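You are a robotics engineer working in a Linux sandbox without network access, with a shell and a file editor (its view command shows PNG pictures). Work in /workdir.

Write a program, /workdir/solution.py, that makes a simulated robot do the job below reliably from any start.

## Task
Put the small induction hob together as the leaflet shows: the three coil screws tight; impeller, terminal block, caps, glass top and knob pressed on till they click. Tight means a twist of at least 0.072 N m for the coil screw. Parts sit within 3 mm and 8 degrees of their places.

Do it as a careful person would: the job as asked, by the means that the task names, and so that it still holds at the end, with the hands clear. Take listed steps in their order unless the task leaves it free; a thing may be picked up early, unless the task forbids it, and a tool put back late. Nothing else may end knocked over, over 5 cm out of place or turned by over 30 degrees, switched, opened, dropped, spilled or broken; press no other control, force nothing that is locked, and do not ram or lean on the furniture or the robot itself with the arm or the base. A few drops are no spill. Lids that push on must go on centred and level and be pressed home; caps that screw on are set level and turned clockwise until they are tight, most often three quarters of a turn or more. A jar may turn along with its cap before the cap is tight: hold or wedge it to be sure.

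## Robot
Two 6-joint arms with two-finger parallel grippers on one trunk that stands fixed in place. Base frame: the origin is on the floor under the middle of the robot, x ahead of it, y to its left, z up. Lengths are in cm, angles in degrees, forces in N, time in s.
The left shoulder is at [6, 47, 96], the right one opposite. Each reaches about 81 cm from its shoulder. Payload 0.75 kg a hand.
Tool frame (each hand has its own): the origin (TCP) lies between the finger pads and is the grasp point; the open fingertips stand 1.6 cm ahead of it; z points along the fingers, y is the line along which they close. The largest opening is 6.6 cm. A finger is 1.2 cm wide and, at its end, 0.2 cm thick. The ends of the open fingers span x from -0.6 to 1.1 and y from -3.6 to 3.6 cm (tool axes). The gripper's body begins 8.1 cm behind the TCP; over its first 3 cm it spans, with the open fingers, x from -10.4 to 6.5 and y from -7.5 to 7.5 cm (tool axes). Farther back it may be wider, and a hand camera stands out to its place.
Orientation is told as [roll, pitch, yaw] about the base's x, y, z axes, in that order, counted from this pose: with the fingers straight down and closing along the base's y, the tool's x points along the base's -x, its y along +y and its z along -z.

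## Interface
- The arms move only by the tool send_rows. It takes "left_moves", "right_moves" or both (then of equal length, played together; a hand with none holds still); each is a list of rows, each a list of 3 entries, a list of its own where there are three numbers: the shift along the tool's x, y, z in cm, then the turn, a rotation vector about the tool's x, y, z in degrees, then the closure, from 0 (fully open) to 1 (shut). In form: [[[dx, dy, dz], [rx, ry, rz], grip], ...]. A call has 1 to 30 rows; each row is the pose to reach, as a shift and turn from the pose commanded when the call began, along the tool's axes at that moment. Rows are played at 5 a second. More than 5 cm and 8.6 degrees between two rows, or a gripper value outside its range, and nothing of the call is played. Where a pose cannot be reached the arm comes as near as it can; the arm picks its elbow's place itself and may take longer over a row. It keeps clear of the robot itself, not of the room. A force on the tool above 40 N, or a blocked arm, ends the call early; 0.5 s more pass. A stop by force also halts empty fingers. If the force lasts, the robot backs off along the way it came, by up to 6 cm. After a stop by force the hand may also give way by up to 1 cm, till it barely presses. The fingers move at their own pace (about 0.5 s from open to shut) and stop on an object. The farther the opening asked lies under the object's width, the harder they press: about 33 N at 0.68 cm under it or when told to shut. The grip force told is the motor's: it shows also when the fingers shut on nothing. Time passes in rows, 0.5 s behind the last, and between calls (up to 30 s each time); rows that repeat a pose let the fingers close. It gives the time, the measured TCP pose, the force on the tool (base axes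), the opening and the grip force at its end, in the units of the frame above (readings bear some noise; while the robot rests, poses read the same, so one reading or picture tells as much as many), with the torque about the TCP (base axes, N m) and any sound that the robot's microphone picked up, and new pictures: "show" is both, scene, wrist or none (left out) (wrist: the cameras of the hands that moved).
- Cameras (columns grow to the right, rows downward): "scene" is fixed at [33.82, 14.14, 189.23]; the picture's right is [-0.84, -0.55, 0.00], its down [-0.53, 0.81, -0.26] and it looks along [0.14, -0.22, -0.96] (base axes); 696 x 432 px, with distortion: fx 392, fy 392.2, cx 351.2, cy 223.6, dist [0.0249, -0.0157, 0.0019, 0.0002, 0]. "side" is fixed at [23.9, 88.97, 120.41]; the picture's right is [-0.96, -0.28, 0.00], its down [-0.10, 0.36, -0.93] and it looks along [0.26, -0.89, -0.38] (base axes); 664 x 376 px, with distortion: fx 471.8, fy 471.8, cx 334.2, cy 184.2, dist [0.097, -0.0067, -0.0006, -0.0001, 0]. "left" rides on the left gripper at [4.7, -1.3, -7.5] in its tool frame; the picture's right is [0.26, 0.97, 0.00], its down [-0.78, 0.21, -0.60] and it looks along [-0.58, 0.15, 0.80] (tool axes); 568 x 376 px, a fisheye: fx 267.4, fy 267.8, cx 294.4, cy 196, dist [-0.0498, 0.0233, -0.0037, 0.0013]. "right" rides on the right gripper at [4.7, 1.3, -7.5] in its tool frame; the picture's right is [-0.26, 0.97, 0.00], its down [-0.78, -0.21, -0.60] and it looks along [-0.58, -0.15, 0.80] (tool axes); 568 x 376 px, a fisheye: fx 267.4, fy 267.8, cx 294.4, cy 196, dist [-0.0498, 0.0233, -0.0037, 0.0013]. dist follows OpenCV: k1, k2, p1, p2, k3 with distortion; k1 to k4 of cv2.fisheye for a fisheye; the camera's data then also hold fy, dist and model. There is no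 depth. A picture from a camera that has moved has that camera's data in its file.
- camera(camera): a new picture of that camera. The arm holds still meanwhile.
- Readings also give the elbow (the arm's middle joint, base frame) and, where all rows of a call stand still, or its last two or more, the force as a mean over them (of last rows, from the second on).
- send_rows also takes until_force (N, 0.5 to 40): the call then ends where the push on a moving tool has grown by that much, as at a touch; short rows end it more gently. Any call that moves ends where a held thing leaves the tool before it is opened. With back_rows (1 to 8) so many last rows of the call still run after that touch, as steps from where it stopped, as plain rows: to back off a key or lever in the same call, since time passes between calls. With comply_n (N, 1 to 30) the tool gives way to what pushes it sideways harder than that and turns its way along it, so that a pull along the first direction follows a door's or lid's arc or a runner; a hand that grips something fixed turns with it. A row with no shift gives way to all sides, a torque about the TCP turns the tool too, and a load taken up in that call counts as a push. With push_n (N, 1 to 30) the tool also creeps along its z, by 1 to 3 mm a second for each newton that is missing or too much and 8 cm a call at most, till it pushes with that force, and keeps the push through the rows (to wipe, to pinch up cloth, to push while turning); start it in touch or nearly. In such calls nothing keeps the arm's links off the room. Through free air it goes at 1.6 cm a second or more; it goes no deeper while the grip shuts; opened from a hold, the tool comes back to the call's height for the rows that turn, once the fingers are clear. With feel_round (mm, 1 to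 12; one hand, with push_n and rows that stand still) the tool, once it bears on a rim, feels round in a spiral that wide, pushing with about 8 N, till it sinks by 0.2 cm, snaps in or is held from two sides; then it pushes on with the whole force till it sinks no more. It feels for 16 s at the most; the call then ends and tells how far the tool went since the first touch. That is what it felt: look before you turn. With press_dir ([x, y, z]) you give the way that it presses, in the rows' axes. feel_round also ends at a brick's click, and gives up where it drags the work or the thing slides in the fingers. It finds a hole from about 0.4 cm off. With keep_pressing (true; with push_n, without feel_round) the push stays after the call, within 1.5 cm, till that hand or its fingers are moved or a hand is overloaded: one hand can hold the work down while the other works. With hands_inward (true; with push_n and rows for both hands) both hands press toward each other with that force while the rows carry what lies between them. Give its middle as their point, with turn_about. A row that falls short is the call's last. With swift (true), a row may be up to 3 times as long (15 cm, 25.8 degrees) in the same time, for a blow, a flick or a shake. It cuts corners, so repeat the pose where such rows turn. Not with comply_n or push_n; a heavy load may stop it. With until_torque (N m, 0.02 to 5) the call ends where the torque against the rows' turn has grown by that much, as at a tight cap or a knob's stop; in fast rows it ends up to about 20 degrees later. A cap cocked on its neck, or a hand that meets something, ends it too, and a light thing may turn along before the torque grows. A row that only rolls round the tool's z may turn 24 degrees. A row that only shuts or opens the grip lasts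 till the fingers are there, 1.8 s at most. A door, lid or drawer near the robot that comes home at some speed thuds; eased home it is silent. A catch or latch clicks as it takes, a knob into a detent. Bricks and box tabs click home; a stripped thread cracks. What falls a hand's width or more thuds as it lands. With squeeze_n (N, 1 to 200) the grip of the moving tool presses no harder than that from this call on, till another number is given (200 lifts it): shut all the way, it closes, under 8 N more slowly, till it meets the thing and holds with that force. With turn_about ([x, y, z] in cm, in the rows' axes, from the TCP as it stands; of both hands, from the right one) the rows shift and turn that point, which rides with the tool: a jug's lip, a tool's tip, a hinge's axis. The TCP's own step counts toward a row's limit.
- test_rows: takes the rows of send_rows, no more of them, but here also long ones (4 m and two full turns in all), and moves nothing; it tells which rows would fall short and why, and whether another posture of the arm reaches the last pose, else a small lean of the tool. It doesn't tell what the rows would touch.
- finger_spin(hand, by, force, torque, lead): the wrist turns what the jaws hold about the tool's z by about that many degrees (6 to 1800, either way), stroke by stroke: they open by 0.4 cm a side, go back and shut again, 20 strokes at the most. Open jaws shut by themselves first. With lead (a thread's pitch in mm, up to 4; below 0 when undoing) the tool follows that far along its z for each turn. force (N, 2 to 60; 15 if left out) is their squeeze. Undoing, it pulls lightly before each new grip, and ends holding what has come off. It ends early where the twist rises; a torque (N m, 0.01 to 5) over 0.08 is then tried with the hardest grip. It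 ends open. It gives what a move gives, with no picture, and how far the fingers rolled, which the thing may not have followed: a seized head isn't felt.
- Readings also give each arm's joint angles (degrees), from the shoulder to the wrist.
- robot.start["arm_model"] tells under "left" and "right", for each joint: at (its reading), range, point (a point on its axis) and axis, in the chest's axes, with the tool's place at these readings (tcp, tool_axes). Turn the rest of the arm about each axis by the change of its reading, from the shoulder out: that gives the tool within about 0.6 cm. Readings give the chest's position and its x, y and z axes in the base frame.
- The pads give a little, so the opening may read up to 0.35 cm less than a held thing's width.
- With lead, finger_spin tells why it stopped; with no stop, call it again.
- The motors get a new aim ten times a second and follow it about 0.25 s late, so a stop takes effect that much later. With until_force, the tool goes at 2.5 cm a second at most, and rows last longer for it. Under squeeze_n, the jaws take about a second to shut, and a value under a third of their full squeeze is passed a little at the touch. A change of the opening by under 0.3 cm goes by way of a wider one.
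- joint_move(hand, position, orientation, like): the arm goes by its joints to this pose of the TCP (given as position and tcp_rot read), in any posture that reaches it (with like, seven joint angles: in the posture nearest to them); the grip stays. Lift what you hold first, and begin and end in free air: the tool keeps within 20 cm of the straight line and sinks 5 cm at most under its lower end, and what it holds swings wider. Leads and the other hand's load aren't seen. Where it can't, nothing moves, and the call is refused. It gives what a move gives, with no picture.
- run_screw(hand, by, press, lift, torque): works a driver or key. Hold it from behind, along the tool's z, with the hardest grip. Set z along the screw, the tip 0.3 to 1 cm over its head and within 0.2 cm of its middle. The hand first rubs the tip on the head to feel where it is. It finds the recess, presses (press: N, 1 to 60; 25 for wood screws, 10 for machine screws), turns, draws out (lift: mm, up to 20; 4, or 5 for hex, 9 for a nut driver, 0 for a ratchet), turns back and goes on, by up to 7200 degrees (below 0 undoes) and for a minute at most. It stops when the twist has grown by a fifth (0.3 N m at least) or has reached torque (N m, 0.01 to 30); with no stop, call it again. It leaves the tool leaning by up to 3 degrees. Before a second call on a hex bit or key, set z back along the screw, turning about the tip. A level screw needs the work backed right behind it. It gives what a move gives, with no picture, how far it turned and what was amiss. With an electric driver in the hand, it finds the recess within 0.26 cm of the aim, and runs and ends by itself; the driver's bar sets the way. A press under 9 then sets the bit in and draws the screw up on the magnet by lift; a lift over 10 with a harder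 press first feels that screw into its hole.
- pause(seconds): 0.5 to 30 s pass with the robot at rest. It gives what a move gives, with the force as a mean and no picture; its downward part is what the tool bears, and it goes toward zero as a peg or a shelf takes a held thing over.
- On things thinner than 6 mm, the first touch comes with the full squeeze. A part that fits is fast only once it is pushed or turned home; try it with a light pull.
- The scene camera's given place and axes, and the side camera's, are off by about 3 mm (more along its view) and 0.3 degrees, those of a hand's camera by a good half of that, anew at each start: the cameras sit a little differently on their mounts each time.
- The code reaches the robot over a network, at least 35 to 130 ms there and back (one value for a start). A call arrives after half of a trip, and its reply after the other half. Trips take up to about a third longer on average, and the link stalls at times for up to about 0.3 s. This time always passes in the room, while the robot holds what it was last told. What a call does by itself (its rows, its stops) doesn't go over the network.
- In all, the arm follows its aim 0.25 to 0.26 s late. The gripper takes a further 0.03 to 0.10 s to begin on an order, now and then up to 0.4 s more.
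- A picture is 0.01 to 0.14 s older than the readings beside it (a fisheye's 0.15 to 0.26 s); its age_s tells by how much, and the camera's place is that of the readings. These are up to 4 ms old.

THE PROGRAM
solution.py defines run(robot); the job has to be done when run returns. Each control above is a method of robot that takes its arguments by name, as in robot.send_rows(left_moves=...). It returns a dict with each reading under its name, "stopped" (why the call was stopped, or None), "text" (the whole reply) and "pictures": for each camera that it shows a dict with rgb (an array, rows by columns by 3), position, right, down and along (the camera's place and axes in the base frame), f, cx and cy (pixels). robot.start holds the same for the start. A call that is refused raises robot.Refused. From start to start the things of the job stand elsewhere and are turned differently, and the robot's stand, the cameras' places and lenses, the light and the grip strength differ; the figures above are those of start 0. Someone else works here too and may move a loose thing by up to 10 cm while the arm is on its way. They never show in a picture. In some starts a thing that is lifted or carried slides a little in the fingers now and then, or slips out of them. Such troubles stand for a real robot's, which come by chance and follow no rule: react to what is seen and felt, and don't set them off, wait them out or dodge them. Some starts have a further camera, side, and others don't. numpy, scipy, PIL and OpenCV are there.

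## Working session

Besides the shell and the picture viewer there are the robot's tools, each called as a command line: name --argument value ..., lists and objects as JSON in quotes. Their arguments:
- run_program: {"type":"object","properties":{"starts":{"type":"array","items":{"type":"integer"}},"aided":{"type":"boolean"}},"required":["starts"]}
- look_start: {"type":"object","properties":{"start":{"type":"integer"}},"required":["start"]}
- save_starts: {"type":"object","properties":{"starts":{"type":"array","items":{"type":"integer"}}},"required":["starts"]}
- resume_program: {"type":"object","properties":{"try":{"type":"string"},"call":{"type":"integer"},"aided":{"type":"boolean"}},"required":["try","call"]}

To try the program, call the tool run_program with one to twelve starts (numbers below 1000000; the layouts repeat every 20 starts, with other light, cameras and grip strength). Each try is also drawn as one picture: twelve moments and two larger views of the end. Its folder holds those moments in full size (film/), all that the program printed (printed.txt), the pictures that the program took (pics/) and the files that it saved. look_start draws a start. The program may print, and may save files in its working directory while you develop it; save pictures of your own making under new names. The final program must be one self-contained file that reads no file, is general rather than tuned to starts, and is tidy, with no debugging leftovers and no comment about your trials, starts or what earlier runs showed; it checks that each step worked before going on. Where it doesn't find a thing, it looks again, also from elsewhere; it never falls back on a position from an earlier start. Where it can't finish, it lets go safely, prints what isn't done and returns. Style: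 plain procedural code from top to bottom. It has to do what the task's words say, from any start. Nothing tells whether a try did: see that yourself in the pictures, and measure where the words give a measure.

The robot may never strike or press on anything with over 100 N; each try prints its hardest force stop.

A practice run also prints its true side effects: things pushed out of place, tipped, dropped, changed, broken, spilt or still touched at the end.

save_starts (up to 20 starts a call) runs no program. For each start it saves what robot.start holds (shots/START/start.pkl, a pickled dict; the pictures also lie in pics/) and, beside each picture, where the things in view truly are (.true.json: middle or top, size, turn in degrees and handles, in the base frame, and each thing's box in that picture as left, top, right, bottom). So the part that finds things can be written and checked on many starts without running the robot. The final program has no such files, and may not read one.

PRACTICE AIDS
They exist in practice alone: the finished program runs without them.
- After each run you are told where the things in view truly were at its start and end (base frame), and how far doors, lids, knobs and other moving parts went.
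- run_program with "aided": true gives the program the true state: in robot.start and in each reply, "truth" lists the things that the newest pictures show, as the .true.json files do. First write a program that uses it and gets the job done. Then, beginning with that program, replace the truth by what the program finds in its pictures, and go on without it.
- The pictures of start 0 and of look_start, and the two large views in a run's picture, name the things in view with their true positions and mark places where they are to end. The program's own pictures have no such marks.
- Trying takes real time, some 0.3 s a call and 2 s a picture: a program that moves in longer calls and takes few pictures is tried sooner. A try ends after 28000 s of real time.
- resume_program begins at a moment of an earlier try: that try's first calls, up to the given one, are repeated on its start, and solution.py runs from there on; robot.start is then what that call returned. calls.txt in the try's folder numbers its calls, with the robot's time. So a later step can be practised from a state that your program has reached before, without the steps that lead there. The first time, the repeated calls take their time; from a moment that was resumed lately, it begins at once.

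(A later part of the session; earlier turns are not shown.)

```bash
cd /workdir && cat src/c_arm.py src/d_vision.py
```

```text
# ----------------------------------------------------------------------------
# Arms: kinematics, errors of the readings, and moves through the joints' friction
# ----------------------------------------------------------------------------

UPPER_ARM = (5.955, 0.0, 30.0)
FOREARM = 30.0
HAND = 19.97
REACH = 59.6
DOWN = np.diag([-1.0, 1.0, -1.0, 1.0])
FINGERTIP = np.array([0.24, 0.0, 1.58])

# Lead of the command over the reading, for a joint that turns back and one that turns on,
# and its growth as the arm stretches out.
LEAD = np.array([[-0.2, -1.45, -0.85, -0.2, -0.2, -0.3], [0.2, -0.1, 0.1, 0.2, 0.15, 0.3]])
LEAD_GROWTH = np.array([[0, -0.95, -0.35, 0, 0, 0], [0, -0.2, 0.15, 0, 0, 0]])

# N cm per degree that a joint is held back from its command.
STIFFNESS = np.array([140, 420, 460, 55, 100, 30])

# Waist and elbow answer small commands worst.
STICKY = [0, 2]

arms = {}
link = SimpleNamespace(robot=None, time=0.0, clicks=0, pops=0)


class Setback(Exception):
    """A step did not come off."""


def forward(arm, q):
    elbow = shift(*arm.shoulder) @ turn(z=q[0]) @ turn(y=q[1]) @ shift(*UPPER_ARM) @ turn(y=q[2])
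    return elbow @ shift(z=FOREARM) @ turn(z=q[3]) @ turn(y=q[4]) @ turn(z=q[5]) @ shift(z=HAND)


def wrist_of(arm, pose):
    """The wrist's place at true poses of the tool, counted from the shoulder."""
    return pose[..., :3, 3] - HAND * pose[..., :3, 2] - arm.shoulder - arm.errors[6:9]


def joints_for(arm, pose):
    wrist, upper = pose[:3, 3] - HAND * pose[:3, 2] - arm.shoulder, norm(UPPER_ARM)
    crank = bearing(UPPER_ARM[::-2])
    cosine = (wrist @ wrist - upper ** 2 - FOREARM ** 2) / (2 * upper * FOREARM)
    bend = np.degrees(np.arccos(np.clip(cosine, -1, 1)))
    waist = bearing(wrist)
    pitch = bearing((wrist[2], norm(wrist[:2]))) - bearing(polar(FOREARM, bend) + (upper, 0))
    hand = (turn(z=waist) @ turn(y=pitch + bend)).T @ pose
    return np.array([waist, pitch - crank, bend + crank, bearing(hand[:, 2]), tilt_of(hand),
                     bearing((-hand[2, 0], hand[2, 1]))])


def true_pose(arm, q):
    """Where the tool truly is at these joint readings."""
    return shift(*arm.errors[6:9]) @ forward(arm, q + arm.errors[:6])


def reading_for(arm, pose):
    """The joint readings at which the tool truly has this pose."""
    return joints_for(arm, shift(*-arm.errors[6:9]) @ pose) - arm.errors[:6]


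def within_reach(arm, pose):
    """The pose, drawn toward the shoulder as far as it has to be."""
    wrist = wrist_of(arm, pose)
    excess = norm(wrist[:2]) - np.sqrt(REACH ** 2 - wrist[2] ** 2)
    return shift(*polar(-max(excess, 0), bearing(wrist))) @ pose


def tip_of(pose):
    return pose[..., :3, :3] @ FINGERTIP + pose[..., :3, 3]


def pose_read(reply, hand):
    pose = shift(*reply[hand + "_position"])
    pose[:3, :3] = Rotation.from_euler("xyz", reply[hand + "_tcp_rot"], degrees=True).as_matrix()
    return pose @ DOWN


def take_readings(reply):
    link.time = reply["time"]
    link.clicks += "snap" in reply["text"]
    link.pops += " pop" in reply["text"]
    for hand, arm in arms.items():
        arm.q = joints_for(arm, pose_read(reply, hand))
        arm.pose = true_pose(arm, arm.q)
        arm.gap = reply[hand + "_finger_gap"]
        arm.grip_force = reply[hand + "_gripper_force"]
        arm.force = np.array(reply.get(hand + "_mean force", reply[hand + "_ft_force"]))


def connect(robot):
    link.robot = robot
    for hand in ("left", "right"):
        shoulder = np.round(robot.start["chest position"], 1) + robot.start["arm_model"][hand]["point"][1]
        arms[hand] = SimpleNamespace(name=hand, shoulder=shoulder, errors=np.zeros(15), grip=0.0, load=np.zeros(3),
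                                     command=None, held=None, lead_fix=np.zeros((2, 6)),
                                     mount=inv(pose_read(robot.start, hand)) @ given_pose(robot.start["pictures"][hand]))
    take_readings(robot.start)


def lead_to(arm, q):
    """The joint command that brings the arm to these readings against its friction and its load."""
    arm.edge = np.clip(arm.edge + (q - arm.aim) / 0.06, 0, 1)
    arm.aim = q
    stretch = (norm(wrist_of(arm, forward(arm, q))[:2]) - 35) / 20
    back, on = LEAD + stretch * LEAD_GROWTH + arm.lead_fix
    command = q + back + (on - back) * arm.edge
    if arm.load.any():
        levers = np.degrees([tip_of(forward(arm, q + step)) - tip_of(forward(arm, q)) for step in np.eye(6)])
        command += levers @ arm.load / STIFFNESS
    return command


def regain(arm):
    """Make the commanded pose known again, as it is not at first and after a stop."""
    if arm.command is None:
        arm.aim, arm.edge = arm.q, np.full(6, 0.5)
        command = forward(arm, lead_to(arm, arm.q))
        angles = Rotation.from_matrix((command @ DOWN)[:3, :3]).as_euler("xyz", degrees=True)
        take_readings(link.robot.joint_move(hand=arm.name, position=command[:3, 3].tolist(), orientation=angles.tolist()))
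        arm.command = command


def aimed(arm):
    """The true pose that the arm was last sent to."""
    regain(arm)
    return true_pose(arm, arm.aim)


def follow(paths, **options):
    """Play lists of true poses, about one row each, with one hand or both; gives the last reply."""
    moving = [arms[hand] for hand in paths]
    for arm in moving:
        regain(arm)
    rows = [[arm.command for arm in moving]]
    for poses in zip(*paths.values()):
        last = rows[-1]
        steps = np.array([six_of(inv(start) @ forward(arm, lead_to(arm, reading_for(arm, pose))))
                          for arm, start, pose in zip(moving, last, poses)])
        count = int((norm(steps.reshape(-1, 2, 3), axis=2) / (4.7, 8.3)).max()) + 1
        rows += [[start @ nudge(step * (i + 1) / count) for start, step in zip(last, steps)] for i in range(count)]
    for chunk in np.array_split(rows[1:], np.ceil((len(rows) - 1) / 24)):
        moves = {}
        for arm, poses in zip(moving, chunk.swapaxes(0, 1)):
            steps = [six_of(inv(arm.command) @ pose).round(2) for pose in poses]
            moves[arm.name + "_moves"] = [[step[:3].tolist(), step[3:].tolist(), arm.grip] for step in steps]
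            arm.command = arm.command @ nudge(steps[-1])
        reply = link.robot.send_rows(**moves, **options)
        take_readings(reply)
        if reply["stopped"] or "out of reach" in reply["text"]:
            for arm in moving:
                arm.command, arm.load = None, np.zeros(3)
            raise Setback(reply["stopped"] or "out of reach")
    return reply


def easing(length):
    """Shares of a way that is so many full rows long, with ever shorter rows at its end."""
    left, step = [0.0], 0.08
    while left[-1] + 1.2 * step < length:
        left.append(left[-1] + step)
        step = min(2.3 * step, 1)
    return 1 - np.array(left[::-1]) / max(length, 1e-6)


def way_between(arm, start, goal, step):
    """Poses along which the wrist goes straight in plan, the tool climbs evenly and its roll stays clear of the stops."""
    ends = []
    for end in (start, goal):
        heading = bearing(wrist_of(arm, end))
        lean = polar(tilt_of(end @ DOWN), bearing(end[:, 2]) - 90)
        yaw = yaw_of(turn(*-lean) @ end @ DOWN)
        ends.append(np.r_[carry(end, (0, 0, -HAND))[:2], end[2, 3], lean, heading + wrap(yaw - heading)])
    change = ends[1] - ends[0]
    poses = []
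    for share in easing(max(norm((goal - start)[:3, 3]) / step, norm(change[3:]) / 7.5)):
        x, y, z, *lean, yaw = ends[0] + share * change
        pose = shift(x, y) @ turn(*lean) @ turn(z=yaw) @ DOWN @ shift(z=HAND)
        poses.append(within_reach(arm, shift(z=z - pose[2, 3]) @ pose))
    return poses


def go(arm, pose, step=3.0):
    follow({arm.name: way_between(arm, aimed(arm), pose, step)})


def go_through(stops, step=3.0):
    """Take one hand or both, in step, through equally many poses."""
    paths = {hand: [aimed(arms[hand])] for hand in stops}
    for goals in zip(*stops.values()):
        ways = [way_between(arms[hand], paths[hand][-1], goal, step) for hand, goal in zip(stops, goals)]
        count = max(map(len, ways))
        for hand, way in zip(stops, ways):
            paths[hand] += way + way[-1:] * (count - len(way))
    follow({hand: path[1:] for hand, path in paths.items()})


def stay(arm, rows=1, **options):
    return follow({arm.name: [aimed(arm)] * rows}, **options)


def roll(arm, by, step=22.5, **options):
    """Roll the wrist alone, clockwise as seen from behind; gives whether the torque stopped it."""
    regain(arm)
    rows = [[[0, 0, 0], [0, 0, angle], arm.grip] for angle in np.linspace(0, by, int(abs(by) / step) + 2)[1:].tolist()]
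    reply = link.robot.send_rows(**{arm.name + "_moves": rows}, **options)
    take_readings(reply)
    arm.aim, arm.command = arm.q, None if reply["stopped"] else arm.command @ turn(z=by)
    if reply["stopped"] and "torque grew" not in reply["stopped"]:
        raise Setback(reply["stopped"])
    return bool(reply["stopped"])


def working_point(arm, pose):
    """The foot of what the hand holds, or else its fingertips, at this pose of the tool."""
    return tip_of(pose) if arm.held is None else (pose @ arm.held)[:3, 3]


def miss(arm, pose):
    """How far the working point is from where this pose has it."""
    return working_point(arm, arm.pose) - working_point(arm, pose)


def learn_lead(arm):
    """After a move through free air: correct the lead by what the joints that were to turn fell short."""
    short = np.clip(arm.aim - arm.q, -0.8, 0.8) * (abs(arm.edge - 0.5) > 0.05)
    arm.lead_fix = np.clip(0.97 * arm.lead_fix + short * (0.15 + 0.27 * np.array([1 - arm.edge, arm.edge])), -1.5, 1.5)
    arm.aim = arm.q


def creep(arm, pose):
    """Make a short move in which the hand tilts a little about its working point, so that the sticky joints can rest."""
    pivot = shift(*working_point(arm, pose))

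    def tilted(angles):
        return pivot @ turn(*angles) @ inv(pivot) @ pose

    angles = least_squares(lambda angles: (reading_for(arm, tilted(angles)) - arm.aim)[STICKY], (0, 0)).x
    arm.edge[STICKY] = 0.5
    follow({arm.name: [tilted(angles.clip(-2, 2))]})


def home_in(arm, pose, heights):
    """Come down through free air to these heights over a pose, correcting on the way."""
    for height in heights:
        learn_lead(arm)
        creep(arm, shift(z=height) @ pose)
    for tolerance in (0.08, 0.1, 0.12):
        if norm(miss(arm, shift(z=heights[-1]) @ pose) * (1, 1, 0.2 if heights[-1] else 0.6)) > tolerance:
            learn_lead(arm)
            creep(arm, shift(z=heights[-1]) @ pose)


def lower(arm, pose):
    """Go down through a pose in short steps till something bears the hand; gives how far above the pose that is."""
    height, push, free = miss(arm, pose)[2], 0.0, max(arm.force[2], 2)
    while push < 4 and height > -1.4:
        arm.aim, arm.load = arm.q, np.array([0, 0, -push])
        creep(arm, shift(z=height - 0.25) @ pose)
        before, height = height, miss(arm, pose)[2]
        push = max(push + 8 * (0.2 - before + height), -0.5)
        if arm.force[2] > free + 3.5 and before - height < 0.15:
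            break
    arm.aim, arm.load = arm.q, np.zeros(3)
    note("lowered", push, miss(arm, pose), arm.force)
    return height


def relax(hands):
    """Leave the joints to their friction where they are, so that the hands neither push nor move."""
    for arm in hands:
        arm.aim, arm.edge, arm.load = arm.q, np.full(6, 0.5), np.zeros(3)
    follow({arm.name: [aimed(arm)] for arm in hands})


def closure(gap):
    return float(np.clip(1 - gap / 6.58, 0, 1))


def set_gap(hands, gap, force=200):
    for arm in hands:
        arm.grip = closure(gap)
    follow({arm.name: [aimed(arm)] * 2 for arm in hands}, squeeze_n=force)


def hand_at(tip, yaw, lean=0.0):
    """Tool pose with the fingertips at a point, its camera facing along yaw, leaning that way."""
    return shift(*tip) @ turn(z=yaw) @ turn(y=-lean) @ DOWN @ shift(*-FINGERTIP)


# ----------------------------------------------------------------------------
# Pictures: cameras, edges, and fitting shapes to them
# ----------------------------------------------------------------------------

# Sections of a finger in the tool's frame: z, least and most x, least and most y beyond the opening.
FINGER = np.array([[1.58, -0.36, 0.83, 0, 0.28], [-3.0, -2.05, 1.87, 0.4, 2.15], [-3.6, -2.3, 2.0, 0.5, 2.6],
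                   [-4.5, -2.65, 2.7, 0.55, 2.7], [-5.3, -2.9, 2.7, 0.55, 2.7], [-6.0, -3.0, 2.0, 0.55, 2.7]])

# How far each error of an arm may lie off: its joints, its stand, the camera's place and turn.
ERROR_SPREAD = np.array([0.7, 0.6, 0.5, 2.3, 1.7, 2.6, 0.5, 0.3, 0.25] + [0.17] * 3 + [0.2] * 3)

# How far a thing that stands on the board may lie off: shift and turn.
FLAT = np.array([0.3, 0.3, 0.02, 0.01, 0.01, 3])


def finger_sections(gap, heights):
    """Corner points of both fingers, by side, height and corner."""
    bounds = [np.interp(-heights, -FINGER[:, 0], column) for column in FINGER.T[1:]]
    corners = np.array([[x, gap / 2 + y, heights] for x in bounds[:2] for y in bounds[2:]]).transpose(2, 0, 1)
    return np.array([corners, corners * (1, -1, 1)])


def given_pose(picture):
    pose = shift(*picture["position"])
    pose[:3, :3] = Rotation.from_matrix(np.transpose([picture[key] for key in ("right", "down", "along")])).as_matrix()
    return pose


def place_view(view):
    """Set a hand camera's pose by its arm's readings and errors."""
    errors = view.arm.errors
    view.tool.pose = true_pose(view.arm, view.q)
    view.pose = view.tool.pose @ shift(*errors[9:12]) @ view.arm.mount @ turn(*errors[12:])


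def project(view, points):
    lens, k = view.lens, view.lens["dist"]
    x, y, z = np.moveaxis(carry(inv(view.pose), points), -1, 0)
    if lens["model"] == "fisheye":
        radius = np.hypot(x, y) + 1e-9
        angle = np.arctan2(radius, z)
        scale = angle * np.polyval([*k[::-1], 1], angle * angle) / radius
        u, v = x * scale, y * scale
    else:
        x, y = x / z, y / z
        square = x * x + y * y
        scale = np.polyval([k[4], k[1], k[0], 1], np.minimum(square, 2))
        u = x * scale + 2 * k[2] * x * y + k[3] * (square + 2 * x * x)
        v = y * scale + 2 * k[3] * x * y + k[2] * (square + 2 * y * y)
    return np.stack([lens["f"] * u + lens["cx"], lens["fy"] * v + lens["cy"]], -1)


def sample(image, pixels, method=cv2.INTER_LINEAR):
    return cv2.remap(image, pixels.astype(np.float32), None, method)


def mask_view(view):
    """Mark the pixels that show neither the picture's rim nor the fingers."""
    rows, columns = np.indices(view.image.shape[:2])
    free = np.ones(rows.shape, np.uint8)
    if view.arm:
        free[np.hypot(columns - view.lens["cx"], rows - view.lens["cy"]) > 1.02 * view.lens["f"]] = 0
        for finger in project(view, carry(view.tool.pose, finger_sections(view.gap + 0.2, np.linspace(1.8, -8, 21)))):
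            for pair in zip(finger, finger[1:]):
                cv2.fillConvexPoly(free, cv2.convexHull(np.vstack(pair).round().astype(np.int32)), 0)
    view.free = cv2.erode(free, np.ones((5, 5)), borderValue=0).astype(np.float32)


def view_of(picture, arm=None):
    image = cv2.GaussianBlur(np.asarray(picture["rgb"], np.float32) / 128, (0, 0), 0.6)
    slopes = cv2.Scharr(image, -1, 1, 0) / 32, cv2.Scharr(image, -1, 0, 1) / 32
    ridges = ((slopes[0] + 1j * slopes[1]) ** 2).sum(-1)
    ridges /= cv2.dilate(abs(ridges), np.ones((3, 3))) + 0.025 ** 2
    view = SimpleNamespace(lens=picture, image=image, arm=arm, pose=given_pose(picture), slopes=slopes,
                           ridges=np.dstack([ridges.real, ridges.imag]))
    if arm:
        view.q, view.gap, view.tool = arm.q, arm.gap, SimpleNamespace()
        place_view(view)
    mask_view(view)
    return view


def look(arm=None):
    """A new picture from a hand's camera or, with no arm, from the scene camera."""
    if arm:
        return view_of(stay(arm, show="wrist")["pictures"][arm.name], arm)
    return view_of(link.robot.camera(camera="scene")["pictures"]["scene"])


def sighting(view, thing, others=()):
    """A view, a thing, and those of its edges that the view should show."""
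    eye = carry(inv(thing.pose), view.pose[:3, 3])
    edges = edges_of(thing.shape, eye)
    edges = edges[sample(view.free, project(view, carry(thing.pose, edges[None, :, :3])))[0] > 0.9]
    edges = edges[~hidden_by(thing.shape, edges[:, :3], eye, -0.03)]
    for other in others:
        if other is not thing:
            to_other = inv(other.pose) @ thing.pose
            edges = edges[~hidden_by(other.shape, carry(to_other, edges[:, :3]), carry(to_other, eye), -0.03)]
    return view, thing, edges


def finger_sighting(view):
    """The edges of the open fingers, which tell how the camera sits on the hand."""
    edges = []
    for side in (1, -1):
        inner = view.gap / 2 + 0.105
        for start, end, count in (((0.76, inner + 0.03, 1.87), (1.825, inner + 1.86, -3.03), 25),
                                  ((-0.29, inner, 1.87), (-1.205, inner, -3.03), 25),
                                  ((-0.1, inner, 1.87), (0.76, inner, 1.87), 7)):
            start, end = np.array([start, end]) * (1, side, 1)
            edges += [[*(start + share * (end - start)), *(end - start) / count] for share in np.linspace(0.04, 0.8, count)]
    return view, view.tool, np.array(edges)


def edge_motion(view, thing, edges):
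    """For each edge point: its pixel, how that moves per nudge of the thing, the way across the edge, and a weight."""
    points = edges[:, None, :3]
    pixels = project(view, carry(thing.pose, points + 1e-3 * np.eye(4, 3)))
    per_shift = (pixels[:, :3] - pixels[:, 3:]) * 1e3
    along = np.einsum("nij,ni->nj", per_shift, edges[:, 3:])
    length = norm(along, axis=1) + 1e-9
    per_turn = np.radians(np.cross(points, per_shift.swapaxes(1, 2))).swapaxes(1, 2)
    return pixels[:, 3], np.hstack([per_shift, per_turn]), along[:, ::-1] * (1, -1) / length[:, None], np.minimum(length / 4, 1)


def edge_offsets(view, thing, edges, width):
    """For each edge point: pixels moved per nudge of the thing, pixels to the picture's edge, support, weight."""
    pixels, per_nudge, across, weight = edge_motion(view, thing, edges)
    steps = np.arange(-round(2.5 * width + 1), round(2.5 * width + 1) + 0.1, 0.5)
    line = pixels[:, None] + steps[:, None] * across[:, None]
    by_column, by_row = (sample(slope, line, cv2.INTER_CUBIC) for slope in view.slopes)
    a, b = across.T[:, :, None, None]
    strength = ((by_column * a + by_row * b) ** 2).sum(-1)
    clean = np.maximum(strength - 3 * ((by_row * a - by_column * b) ** 2).sum(-1), 0)
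    if thing is not getattr(view, "tool", None):
        clean *= sample(view.free, line)
    before, here, after, clean = strength[:, :-2], strength[:, 1:-1], strength[:, 2:], clean[:, 1:-1]
    peak = (here > before) & (here >= after)
    place = steps[1:-1] + peak * 0.25 * (before - after) / np.minimum(before + after - 2 * here, -1e-12)
    share = peak * clean / (clean + 0.025 ** 2) * np.exp(-0.5 * (place / width) ** 2)
    support = np.minimum(share.sum(1), 1)
    share *= np.sqrt(clean)
    offset = (share * place).sum(1) / (share.sum(1) + 1e-12)
    return np.einsum("nij,nj->ni", per_nudge, across), offset, support, weight


def support_of(sightings):
    """The share of the expected edges that the pictures do show."""
    found = expected = 0.0
    for view, thing, edges in sightings:
        if len(edges):
            _, _, support, weight = edge_offsets(view, thing, edges, 1.2)
            found, expected = found + support @ weight, expected + weight.sum()
    return found / (expected + 1)


def rough_guess(sightings, nudges, stiffness):
    """The numbers that lay the edges best onto the pictures, by random trials that close in on the best ones."""
    terms, normal, total = [], 0.0, 1e-9
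    for entry, per_number in zip(sightings, nudges.swapaxes(0, 1)):
        pixels, per_nudge, across, weight = edge_motion(*entry)
        kept = np.diff(np.cumsum(weight).astype(int), prepend=-1) > 0
        motion = np.einsum("ki,nij->knj", per_number, per_nudge[kept]).reshape(len(stiffness), -1)
        terms.append((entry[0], pixels[kept], motion, polar(1, 2 * bearing(across[kept].T)).T.ravel()))
        normal, total = normal + motion @ motion.T, total + kept.sum()
    chance = np.random.default_rng(0)
    best = np.zeros((20, len(stiffness)))
    for blur in (1e3, 3, 2, 1.2, 0.7):
        scatter = chance.multivariate_normal(0 * stiffness, inv(np.diag(stiffness) / 2 + normal / total / blur ** 2), (60, 20))
        guesses = np.vstack([best[:1], *(best + scatter)])
        merit = -0.5 * guesses ** 2 @ stiffness
        for view, pixels, motion, ways in terms:
            found = sample(view.ridges * view.free[..., None], pixels + (guesses @ motion).reshape(len(guesses), -1, 2))
            merit += found.reshape(len(guesses), -1) @ ways
        best = guesses[np.argsort(-merit)[:20]]
    return best[0]


def adjust(sightings, arrange, spread, widths=(1.5, 1.2, 1, 1), start=None):
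    """Find the numbers, each near zero by its spread, for which arrange() lays the edges onto the pictures."""
    sightings = [entry for entry in sightings if len(entry[2])]
    stiffness = np.asarray(spread, float) ** -2
    numbers = 0 * stiffness if start is None else start
    trials = []
    for change in 1e-4 * np.eye(len(numbers) + 1, len(numbers)):
        arrange(numbers + change)
        trials.append([inv(view.pose) @ thing.pose for view, thing, _ in sightings])
    trials = np.reshape(trials, (len(trials), -1, 4, 4))
    nudges = 1e4 * (inv(trials[-1]) @ trials[:-1])[..., [0, 1, 2, 2, 0, 1], [3, 3, 3, 1, 2, 0]]
    nudges[..., 3:] = np.degrees(nudges[..., 3:])
    if start is None:
        numbers = rough_guess(sightings, nudges, stiffness)
        arrange(numbers)
    for width in widths:
        normal, pull = np.diag(stiffness), -numbers * stiffness
        for i, entry in enumerate(sightings):
            per_nudge, offset, support, weight = edge_offsets(*entry, width)
            per_number = per_nudge @ nudges[:, i].T
            weight = weight * support / (support + 0.3) / (0.5 + width) ** 2
            normal += per_number.T @ (per_number * weight[:, None])
            pull += per_number.T @ (offset * weight)
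        numbers += np.linalg.solve(normal, pull)
        arrange(numbers)
    return numbers


def refit(thing, views, spread, others=()):
    """Correct a thing's pose by the pictures; gives the support for it."""
    start = thing.pose

    def arrange(numbers):
        thing.pose = start @ nudge(numbers)

    sightings = [sighting(view, thing, others) for view in views]
    adjust(sightings, arrange, spread)
    return support_of(sightings)


def grid_of(corner, counts, cell):
    """Points of a level grid."""
    return np.dstack([*np.indices(counts), np.zeros(counts)]) * cell + corner


def plan_view(views, grid, z):
    """What the views show at a level: edges (their doubled direction, as two numbers) and colour."""
    points = cv2.resize(grid, None, fx=0.25, fy=0.25) + (0, 0, z)
    fine = np.dstack(np.indices(grid.shape[:2])[::-1]).astype(np.float32) / 4 - 0.375
    total, weights, ones = np.zeros((5, *grid.shape[:2]), np.float32), 1e-3, np.ones(3, np.float32)
    for view in views:
        steepness = (view.pose[2, 3] - z) / norm(points - view.pose[:3, 3], axis=-1)
        pixels, weight = (cv2.remap(layer.astype(np.float32), fine, None, cv2.INTER_LINEAR, borderMode=cv2.BORDER_REPLICATE)
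                          for layer in (project(view, points), steepness ** 4))
        weight *= sample(view.free, pixels)
        colour = sample(view.image, pixels)
        smooth = cv2.GaussianBlur(colour, (0, 0), 0.7) / 32
        a, b = cv2.Scharr(smooth, -1, 0, 1), cv2.Scharr(smooth, -1, 1, 0)
        edge = np.array([(a * a - b * b) @ ones, (2 * a * b) @ ones])
        total[:2] += edge * (weight / (cv2.magnitude(*edge) + 0.08 ** 2))
        total[2:] += weight * cv2.split(colour)
        weights = weights + weight
    return total / weights


def match(shape, views, middle, reach, yaws, cell):
    """Score a level shape by its top edges at every cell within reach of the middle, for each yaw."""
    above = np.array([0.0, 0.0, 1e3])
    edges = edges_of([solid._replace(use=solid.use.replace("s", "")) for solid in shape], above)
    edges = edges[~hidden_by(shape, edges[:, :3], above, -0.03)]
    lengths = np.cumsum(norm(edges[:, 3:], axis=1))
    edges = edges[np.searchsorted(lengths, np.arange(0, lengths[-1], max(cell, lengths[-1] / 250)))]
    rim = int(norm(edges[:, :2], axis=1).max() / cell) + 2
    nx, ny = (np.ones(2) * reach / cell).astype(int)
    half = np.array([nx, ny]) + rim
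    grid = grid_of((*(middle[:2] - half * cell), 0), 2 * half + 1, cell)
    levels = (edges[:, 2] / cell).round().astype(int)
    plans = {level: plan_view(views, grid, middle[2] + level * cell) for level in set(levels)}
    scores = np.zeros((len(yaws), 2 * nx + 1, 2 * ny + 1), np.float32)
    for score, yaw in zip(scores, yaws):
        corners = (carry(turn(z=yaw), edges[:, :3])[:, :2] / cell).round().astype(int) + rim
        for (i, j), level, (a, b) in zip(corners, levels, polar(-1, 2 * (bearing(edges[:, 3:].T) + yaw)).T.tolist()):
            window = plans[level][:, i:i + 2 * nx + 1, j:j + 2 * ny + 1]
            score += a * window[0] + b * window[1]
    return scores / len(edges), grid[rim:-rim, rim:-rim] + (0, 0, middle[2])


def best_match(shape, views, middle, reach, yaws, cell):
    scores, places = match(shape, views, middle, reach, yaws, cell)
    k, i, j = np.unravel_index(scores.argmax(), scores.shape)
    return scores[k, i, j], shift(*places[i, j]) @ turn(z=yaws[k])
```

```bash
cd /workdir && cat src/e_survey.py src/f_plan.py
```

```text
# ----------------------------------------------------------------------------
# Finding things
# ----------------------------------------------------------------------------

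bench = SimpleNamespace(board=None, base=None, glass=None, things=[], rests=[], stations={})

# The share of a thing's edges and colour that must be seen for it to count as found.
SURE = 0.38


def thing_at(shape, pose, name=None):
    return SimpleNamespace(name=name, shape=shape, pose=pose)


def level():
    return bench.board.pose[2, 3]


def rest_pose(arm):
    return hand_at(arm.shoulder + (27, 0, 2), 0)


def find_board(view):
    """The board as the scene camera shows it; the size of the coil's disc tells its height."""
    middle = (arms["left"].shoulder + arms["right"].shoulder) / 2 + (48, 0, 0)
    discs = [best_match(COIL[:1], [view], middle - (0, 0, drop), (30, 60), [0], 0.4) for drop in np.arange(3, 40, 1.5)]
    middle[2] = max(discs, key=lambda disc: disc[0])[1][2, 3] - 1
    rough = best_match(BOARD, [view], middle, 25, np.arange(-90, 90), 0.7)[1]
    boards = [best_match(BOARD, [view], rough[:3, 3] + (0, 0, rise), 4, yaw_of(rough) + np.arange(-2, 2.2, 0.5), 0.35)
              for rise in np.arange(-4, 4.1, 0.5)]
    return thing_at(BOARD, max(boards, key=lambda board: board[0])[1])


def viewpoint(arm, place, swing, height=11):
    """A pose from which a hand's camera sees a place, facing by a swing beside the way from the shoulder."""
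    way = place[:2] - arm.shoulder[:2]
    tip = way - polar(6, bearing(way) + swing)
    lean = np.clip((norm(tip) - 48) * 1.5, -10, 14)
    tip = arm.shoulder[:2] + polar(min(norm(tip), 60), bearing(tip))
    return hand_at((*tip, level() + height), bearing(way) + swing, lean)


def board_viewpoints(arm, swing):
    """Poses from which a hand's camera covers its half of the board, from the outer end inward."""
    side = np.sign(arm.shoulder[1])
    return [viewpoint(arm, carry(bench.board.pose, (x, side * y, 0)), side * swing * (-1) ** number, 11 if number else 17)
            for number, (x, y) in enumerate(((-9, 38), (9, 36), (8, 21), (-9, 24), (-10, 8), (4, 4)))]


def working_viewpoints(arm):
    """Poses over the near side of the board in which the wrist is rolled and leaned as it is at work."""
    side = np.sign(arm.shoulder[1])
    poses = []
    for y, swing, lean in (9, 0, 30), (11, 60, 25), (12, 135, 0), (14, -60, 25), (22, -135, 0), (36, -90, 0):
        place = carry(bench.board.pose, (-9, side * y, 10.5))
        poses.append(hand_at(place, bearing(place - arm.shoulder) - side * swing, lean))
    return poses


def look_from(arm, poses):
    """Pictures from each of these poses above the things."""
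    arm.grip = 0.0
    travel({arm.name: poses[0]})
    views = [look(arm)]
    for pose in poses[1:]:
        go(arm, pose)
        views.append(look(arm))
    return views


def look_over(swing=18):
    return [view for arm in arms.values() for view in look_from(arm, board_viewpoints(arm, swing))]


def features_of(view):
    """Distinct spots in a picture laid flat on the board: their places there, rays and descriptions."""
    cell = 0.13
    corner = (*(view.pose[:2, 3] + 15 * view.pose[:2, 2] - 32), level())
    grid = grid_of(corner, (500, 500), cell)
    pixels = project(view, grid)
    usable = (sample(view.free, pixels) > 0.9) & (norm(grid - view.pose[:3, 3], axis=-1) < 42)
    grey = np.sqrt(sample(view.image, pixels, cv2.INTER_CUBIC).mean(-1).clip(0, 2)) * 180
    spots, descriptions = cv2.SIFT_create(1500, contrastThreshold=0.006).detectAndCompute(
        grey.astype(np.uint8), cv2.erode(usable.astype(np.uint8), np.ones((9, 9))))
    places = np.array([(spot.pt[1], spot.pt[0], 0) for spot in spots]) * cell + corner
    return places, carry(inv(view.pose), places), descriptions


def align_arms(views):
    """Fit the arms' errors so that the rays to each spot that two pictures share meet; gives the spots."""
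    features = [features_of(view) for view in views]
    numbers, rays = [], []
    for (i, first), (j, second) in itertools.combinations(enumerate(features), 2):
        near = (cdist(first[0], second[0]) < 8).astype(np.uint8)
        for best, *rest in filter(None, cv2.BFMatcher().knnMatch(first[2], second[2], 2, near)):
            if rest and best.distance < min(0.7 * rest[0].distance, 220):
                numbers.append((i, j))
                rays.append((first[1][best.queryIdx], second[1][best.trainIdx]))
    numbers, rays = np.transpose(numbers), np.swapaxes(rays, 0, 1)

    def crossings():
        poses = np.array([view.pose for view in views])[numbers]
        (a, b), (u, v) = poses[..., :3, 3], np.einsum("knij,knj->kni", poses[..., :3, :3], rays)
        normal = np.cross(u, v)
        size = norm(normal, axis=1)
        return ((b - a) * normal).sum(1) / size, a + u * ((np.cross(b - a, v) * normal).sum(1) / size ** 2)[:, None]

    def misfit(errors, weights):
        set_errors(errors, views)
        return np.r_[crossings()[0] * weights, errors / np.tile(ERROR_SPREAD, 2)]

    errors = np.r_[arms["left"].errors, arms["right"].errors]
    for scale in (2, 1, 0.5, 0.3, 0.15, 0.1, 0.06, 0.06):
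        weights = 1 / np.hypot(scale, crossings()[0])
        errors = least_squares(misfit, errors, args=(weights ** 2 * scale,), method="lm", ftol=1e-2).x
        set_errors(errors, views)
    gaps, spots = crossings()
    heights = spots[abs(gaps) < 0.08, 2]
    votes = (abs(heights - heights[:, None]) < 0.2).sum(1) * np.exp(-0.5 * (heights - level()) ** 2)
    bench.board.pose[2, 3] = heights[votes.argmax()]


def set_errors(numbers, views):
    for arm, errors in zip(arms.values(), numbers[:30].reshape(2, 15)):
        arm.errors = errors.copy()
    for view in views:
        place_view(view)


def calibrate(views, things, widths):
    """Fit both arms' errors, the board's height and the things' places to all the pictures at once."""
    starts = [thing.pose for thing in things]

    def arrange(numbers):
        set_errors(numbers, views)
        for thing, start, (x, y, yaw) in zip(things, starts, numbers[31:].reshape(-1, 3)):
            thing.pose = start @ shift(x, y, numbers[30]) @ turn(z=yaw)

    numbers = np.r_[arms["left"].errors, arms["right"].errors, np.zeros(1 + 3 * len(things))]
    arrange(numbers)
    for view in views:
        mask_view(view)
    sightings = [sighting(view, thing, things) for view in views for thing in things] + [finger_sighting(view) for view in views]
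    adjust(sightings, arrange, np.r_[ERROR_SPREAD, ERROR_SPREAD, np.ones(len(numbers) - 30)], widths, numbers)
    return support_of(sightings)


def blank_out(views, things):
    """Copies of the views in which these things are masked."""
    corners = np.array(list(itertools.product((1, -1), repeat=2)))[:, None]
    copies = []
    for view in views:
        free = view.free.copy()
        for thing in things:
            for solid in thing.shape:
                plan = corners * (solid.hx - solid.corner, solid.hy - solid.corner) + polar(solid.corner + 0.2, np.arange(0, 360, 20)).T
                plan = np.vstack([carry(turn(z=solid.yaw), np.insert(plan.reshape(-1, 2), 2, 0, axis=1))[:, :2] + solid[:2], outline(solid)[0]])
                points = carry(thing.pose, np.vstack([np.insert(plan, 2, z, axis=1) for z in (solid.z0, solid.z1)]))
                points = points[(points - view.pose[:3, 3]) @ view.pose[:3, 2] > 0]
                if len(points):
                    cv2.fillConvexPoly(free, cv2.convexHull(project(view, points).round().astype(np.int32)), 0)
        copies.append(SimpleNamespace(**{**vars(view), "free": free}))
    return copies


def tint_map(tint, views, places, height):
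    """How well the colour at a height above each place fits a tint, from 0 to 1."""
    board = np.dstack(plan_view(views, places[::4, ::4] * (1, 1, 0), level())[2:])
    board = np.median(board[board.min(-1) >= min(0.1, board.min(-1).max())], axis=0)
    colour = cv2.blur(np.dstack(plan_view(views, places, height)[2:]), (3, 3))
    return np.clip(np.log((colour + 0.02) / (board + 0.02)) @ tint, 0, 1)


def nearest_views(views, place, count=5):
    """The views that show a place from closest by."""
    def remoteness(view):
        return norm(view.pose[:3, 3] - place) + 20 * (1 - sample(view.free, project(view, place[None, None]))[0, 0])

    return sorted(views, key=remoteness)[:count]


def find(name, shape, views, middle, reach, feet, count):
    """The likeliest poses for things of a kind that stand within reach of the middle, at one of these heights."""
    kind = KINDS[name]
    size = max(norm(solid[:2]) + max(solid.hx, solid.hy) for solid in shape if "t" in solid.use)
    cell = min(0.08 + 0.03 * size, 0.4)
    yaws = np.linspace(0, kind.period, int(np.radians(kind.period) * size / cell / 1.5) + 1, endpoint=False)
    guesses = []
    for foot in feet:
        scores, places = match(shape, views, np.r_[middle[:2], level() + foot], reach, yaws, cell)
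        fit = np.ones(places.shape[:2])
        if kind.tint:
            fit = 0.4 + 0.6 * tint_map(kind.tint, views, places, shape[0].z1)
        best = scores.max(0) * fit
        for _ in range(3 + count):
            i, j = np.unravel_index(best.argmax(), best.shape)
            for flip in (0, kind.period / 2) if name in ("base", "fan frame") else (0,):
                thing = thing_at(shape, shift(*places[i, j]) @ turn(z=yaws[scores[:, i, j].argmax()] + flip))
                support = refit(thing, nearest_views(views, places[i, j]), FLAT * (1, 1, 1, 1, 1, bool(kind.period) + 1e-4))
                guesses.append((0.6 * support * fit[i, j] + 0.4 * best[i, j], thing.pose))
            best[norm(places - places[i, j], axis=-1) < 1.2] = -1
    guesses.sort(key=lambda guess: -guess[0])
    note("find", name, np.array([sureness for sureness, _ in guesses[:count + 1]]), *[pose[:3, 3] for _, pose in guesses[:count]])
    return [pose for sureness, pose in guesses[:count] if sureness > SURE]


def locate(things, views):
    """Find things on the board, kind by kind, each in what the earlier ones leave in view; gives those that are missing."""
    missing = []
    for name, alike in itertools.groupby(things, lambda thing: thing.name):
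        alike = list(alike)
        reach = abs(bench.board.pose[:2, :2]) @ BOARD[0][2:4] - 1.2
        poses = find(name, alike[0].shape, views, bench.board.pose[:3, 3], reach, KINDS[name].feet, len(alike))
        for thing, pose in zip(alike, poses):
            thing.pose = pose
        missing += alike[len(poses):]
        views = blank_out(views, alike[:len(poses)])
    return missing


def locate_surely(things, views):
    """Find things in these views and, if need be, in more from elsewhere."""
    for swing in (-18, 45):
        if not locate(things, views):
            return
        views += look_over(swing)
    missing = locate(things, views)
    if missing:
        raise Setback(f"the {missing[0].name} is nowhere to be seen")


def square_up():
    """Of the turns at which a part looks the same, take the one nearest to how the base was laid out."""
    for thing in bench.things:
        period, askew = KINDS[thing.name].period, yaw_of(inv(bench.home) @ thing.pose)
        thing.pose = thing.pose @ turn(z=(wrap(askew, period) if period else 0) - askew)


def survey():
    """Look the board over with all cameras, learn the arms' errors, and find every thing."""
    for arm in arms.values():
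        go_through({arm.name: [shift(z=4) @ aimed(arm), rest_pose(arm)]})
    bench.board = find_board(look())
    views = [view for arm in arms.values() for view in look_from(arm, board_viewpoints(arm, 18) + working_viewpoints(arm))]
    align_arms(views)
    yaws = yaw_of(bench.board.pose) + np.arange(-1.5, 1.6, 0.5)
    bench.board.pose = best_match(BOARD, views, bench.board.pose[:3, 3], 2.5, yaws, 0.3)[1]
    things = [thing_at(kind.shape, None, name) for name, kind in KINDS.items() for _ in range(COUNTS.get(name, 1))]
    locate_surely(things[:3], views)
    for widths in (5, 5, 4, 4, 3, 3, 2, 2, 1.5, 1.5, 1), (2, 2, 1.5, 1.5, 1, 1, 1):
        calibrate(views, [bench.board, *things[:3]], widths)
    locate_surely(things, views)
    calibrate(views, [bench.board, *things], (2, 1.5, 1, 1))
    bench.things = things
    bench.glass, bench.base, bench.driver = (thing for thing in things if thing.name in ("glass top", "base", "screwdriver"))
    bench.home, bench.driver_home = bench.base.pose, bench.driver.pose
    square_up()
    bench.rests = [thing_at(KINDS[thing.name].rest, thing.pose) for thing in things if KINDS[thing.name].rest]


# ----------------------------------------------------------------------------
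# Planning: how to hold each part, and where the base has to stand for it
# ----------------------------------------------------------------------------

LEANS = np.array([0, 8, 14, 20, 25, 30, 35])
BASE_PLAN = [block(0, 0, 14.5, 12, 0, WALL.top)]

# Gripper's body, hand camera and bracket: least and most x, half width, and nearest z in the tool's frame.
BODY = [(-3.5, 3.5, 7.5, -8.1), (2.5, 6.8, 3.5, -7.0), (-10.4, -3, 2.6, -8.5)]

# take: the tool in the part's frame as it is picked up; put: the same as it is set in.
Way = namedtuple("Way", "arm grip take put cost")


@functools.cache
def hand_cloud(gap):
    corners = finger_sections(gap, np.arange(FINGER[0, 0], FINGER[-1, 0], -0.35))
    points = [corners.reshape(-1, 3), ((corners + corners[:, :, [1, 3, 0, 2]]) / 2).reshape(-1, 3)]
    for x0, x1, half, z in BODY:
        points.append(list(itertools.product(np.linspace(x0, x1, 6), np.arange(-half, half + 0.1, half / round(half)), (z, z - 2.5))))
    return np.vstack(points)


def clearance(poses, gap, things):
    """Room to spare round the hand at each pose; the farther from the fingertips, the more is asked for."""
    cloud = hand_cloud(gap)
    margins = np.minimum(0.12 * (FINGERTIP[2] - cloud[:, 2]), 0.6)
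    points = cloud @ poses[:, :3, :3].swapaxes(1, 2) + poses[:, None, :3, 3]
    room = np.ones(points.shape[:2])
    for thing in things:
        local = carry(inv(thing.pose), points)
        near = (local[..., 2] < max(solid.z1 for solid in thing.shape) + 1.5) & (norm(local[..., :2], axis=-1) < radius_of(thing.shape) + 1.5)
        room[near] = np.minimum(room[near], distance_to(thing.shape, local[near]))
    return (room - margins).min(1)


def radius_of(shape):
    return max(norm(outline(solid)[0], axis=1).max() for solid in shape)


def strain(arm, poses):
    """How awkward it is for an arm to work at each pose: stretched out, or with the wrist rolled far."""
    wrists = wrist_of(arm, poses)
    stretch = norm(wrists, axis=-1)
    roll = abs(wrap(bearing(poses[..., :2, 1].T) - 90 - bearing(wrists.T))).T
    cost = (np.maximum(stretch - 54, 0) / 3) ** 2 + (roll / 150) ** 2
    return np.where((stretch < REACH - 0.3) & (roll < 155), cost, np.inf)


def distance_in_plan(plan, poses, points):
    points = points[np.unique((points[:, :2] / 0.6).round(), axis=0, return_index=True)[1]]
    local = (points - poses[:, None, :3, 3]) @ poses[:, :3, :3]
    return distance_to([solid._replace(z0=-99, z1=99) for solid in plan], local).min(1)


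def room_for(plan, poses, things):
    """How far a shape stays from the things, seen from above, at each of its poses."""
    room = np.full(len(poses), np.inf)
    for thing in things:
        points = np.vstack([outline(solid)[0] for solid in thing.shape if "o" in solid.use])
        points = carry(thing.pose, np.insert(points, 2, 0, axis=1))
        points = points[cdist(points[:, :2], poses[:, :2, 3]).min(1) < radius_of(plan) + 2]
        if len(points):
            room = np.minimum(room, distance_in_plan(plan, poses, points))
    return room


def inside_board(points):
    """How far points lie inside the board's rim."""
    return (BOARD[0][2:4] - abs(carry(inv(bench.board.pose), points)[..., :2])).min(-1)


def stands_firm(poses):
    """Whether the base has all its feet on the board."""
    feet = np.array([(x, y, 0) for x in (12.7, -12.7) for y in (10.3, -10.3)])
    return (inside_board(feet @ poses[:, :3, :3].swapaxes(1, 2) + poses[:, None, :3, 3]) > -0.2).all(1)


def lying_about():
    """All that is on the board beside the hob."""
    return [thing for thing in bench.things if thing is not bench.base] + bench.rests


def pose_grid(xs, ys, yaws):
    return np.array([shift(x, y) @ turn(z=yaw) for x, y, yaw in itertools.product(xs, ys, yaws)])


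def turning_place():
    """Where the base can turn right round, hanging least over the board's rim, once the glass is aside."""
    places = bench.home @ pose_grid(np.arange(-8, 8, 0.25), np.arange(-8, 8, 0.25), [0])
    others = [thing for thing in lying_about() if thing is not bench.glass]
    room = room_for([drum(0, 0, radius_of(BASE_PLAN), 0, 1)], places, others)
    merit = 10 * np.minimum(room, 0.8) + inside_board(places[:, :3, 3]) - 0.1 * norm((places - bench.home)[:, :2, 3], axis=1)
    return places[merit.argmax(), :3, 3]


def grasp(grip, yaw, lean):
    """The tool in a part's frame, with the lowest corner of the fingertips at the grip's height."""
    sine = np.sin(np.radians(lean))
    return hand_at(np.add(grip.tip, (*polar(min(1.2 * sine, 0.3), yaw), 0.53 * sine)), yaw, lean)


def ways_to_fit(part, seat, hob, loose):
    """All the ways to hold a part that are clear both where it lies and at its seat among the hob's parts."""
    ways = []
    for grip in KINDS[part.name].grips:
        for lean in LEANS[LEANS <= grip.lean]:
            grasps = np.array([grasp(grip, yaw, lean) for yaw in grip.yaws or ALL_ROUND])
            room_here = clearance(part.pose @ grasps, grip.opening, loose)
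            room_there = clearance(seat @ grasps, grip.opening, [thing_at(hob, np.eye(4))])
            for arm in arms.values():
                costs = np.where(room_here > 0, strain(arm, part.pose @ grasps), np.inf) + (lean / 18) ** 2
                for i in np.flatnonzero(room_there > 0):
                    k = i if grip.yaws else costs.argmin()
                    if costs[k] < np.inf:
                        ways.append(Way(arm, grip, grasps[k], grasps[i], costs[k]))
    return ways


def costs_of(ways, part, seat, stations, margin):
    """The cost of each way (rows) with the base at each station (columns), where its wall may bar the pick."""
    costs = np.full((len(ways) + 1, len(stations)), np.inf)
    for row, way in zip(costs, ways):
        row[:] = way.cost + strain(way.arm, stations @ seat @ way.put)
        close = (row < np.inf) & (norm((stations - part.pose)[:, :2, 3], axis=1) < 35)
        points = carry(part.pose @ way.take, hand_cloud(way.grip.opening))
        points = points[points[:, 2] < level() + WALL.top + 0.6]
        row[close] += np.where(distance_in_plan(BASE_PLAN, stations[close], points) < margin, np.inf, 0)
    return costs


def driving_lean(arm, heads):
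    """How far the driver has to lean for the arm to reach screw heads at these points."""
    length = HAND + BELLY + 0.5
    wrists = heads + (0, 0, length) - arm.shoulder - arm.errors[6:9]
    return np.degrees(np.maximum(norm(wrists[..., :2], axis=-1) - np.sqrt(57.6 ** 2 - wrists[..., 2] ** 2), 0) / length)


def next_of(name, things):
    """Of the things of a kind, the one that is most in the base's way."""
    return min((thing for thing in things if thing.name == name), key=lambda thing: norm((thing.pose - bench.home)[:3, 3]))


def nearest_arm(thing):
    return min(arms.values(), key=lambda arm: norm(thing.pose[:3, 3] - arm.shoulder))


def plan_stations(steps):
    """The base's pose for each of the steps that makes the whole of them easiest, counting its moves."""
    middle = turning_place()
    offsets = pose_grid(np.arange(-11, 3, 0.5), np.arange(-12, 12, 0.5), range(0, 360, 30))
    stations = shift(*middle) @ turn(z=yaw_of(bench.home)) @ offsets
    stations = np.vstack([[bench.base.pose], stations[stands_firm(stations)]])
    loose = lying_about()
    hob = bench.base.shape
    free = {id(thing): room_for(BASE_PLAN, stations, [thing]) > 0.45 for thing in loose}
    yaws = np.array([yaw_of(station) for station in stations]).round()
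    tables = []
    for name, place, how in steps:
        usable = np.all(list(free.values()), axis=0)
        usable[0] = True
        loose = [thing for thing in loose if id(thing) in free]
        part = next_of(name, loose)
        if how == "drive":
            leans = driving_lean(nearest_arm(part), (stations @ (*place, 1))[:, :3])
            tables.append(np.where(usable, np.where(leans < 8.5, (leans / 4) ** 2, 100), 1e3))
            continue
        costs = np.full(len(stations), 1e3)
        ways = ways_to_fit(part, shift(*place), hob, loose)
        costs[usable] = costs_of(ways, part, shift(*place), stations[usable], 1.2).min(0).clip(0, 100)
        tables.append(costs)
        hob = hob + moved(part.shape, *place)
        del free[id(part)]
    ahead, choices = np.zeros(len(stations)), []
    for costs in tables[::-1]:
        here = costs + ahead
        ahead, choice = here.copy(), np.arange(len(stations))
        for yaw in set(yaws):
            elsewhere = here + 1.5 + abs(wrap(yaws - yaw)) / 30
            better = (yaws == yaw) & (here > elsewhere.min())
            ahead[better], choice[better] = elsewhere.min(), elsewhere.argmin()
        choices.append(choice)
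    return stations[list(itertools.accumulate(choices[::-1], lambda at, choice: choice[at], initial=0))[1:]]
```

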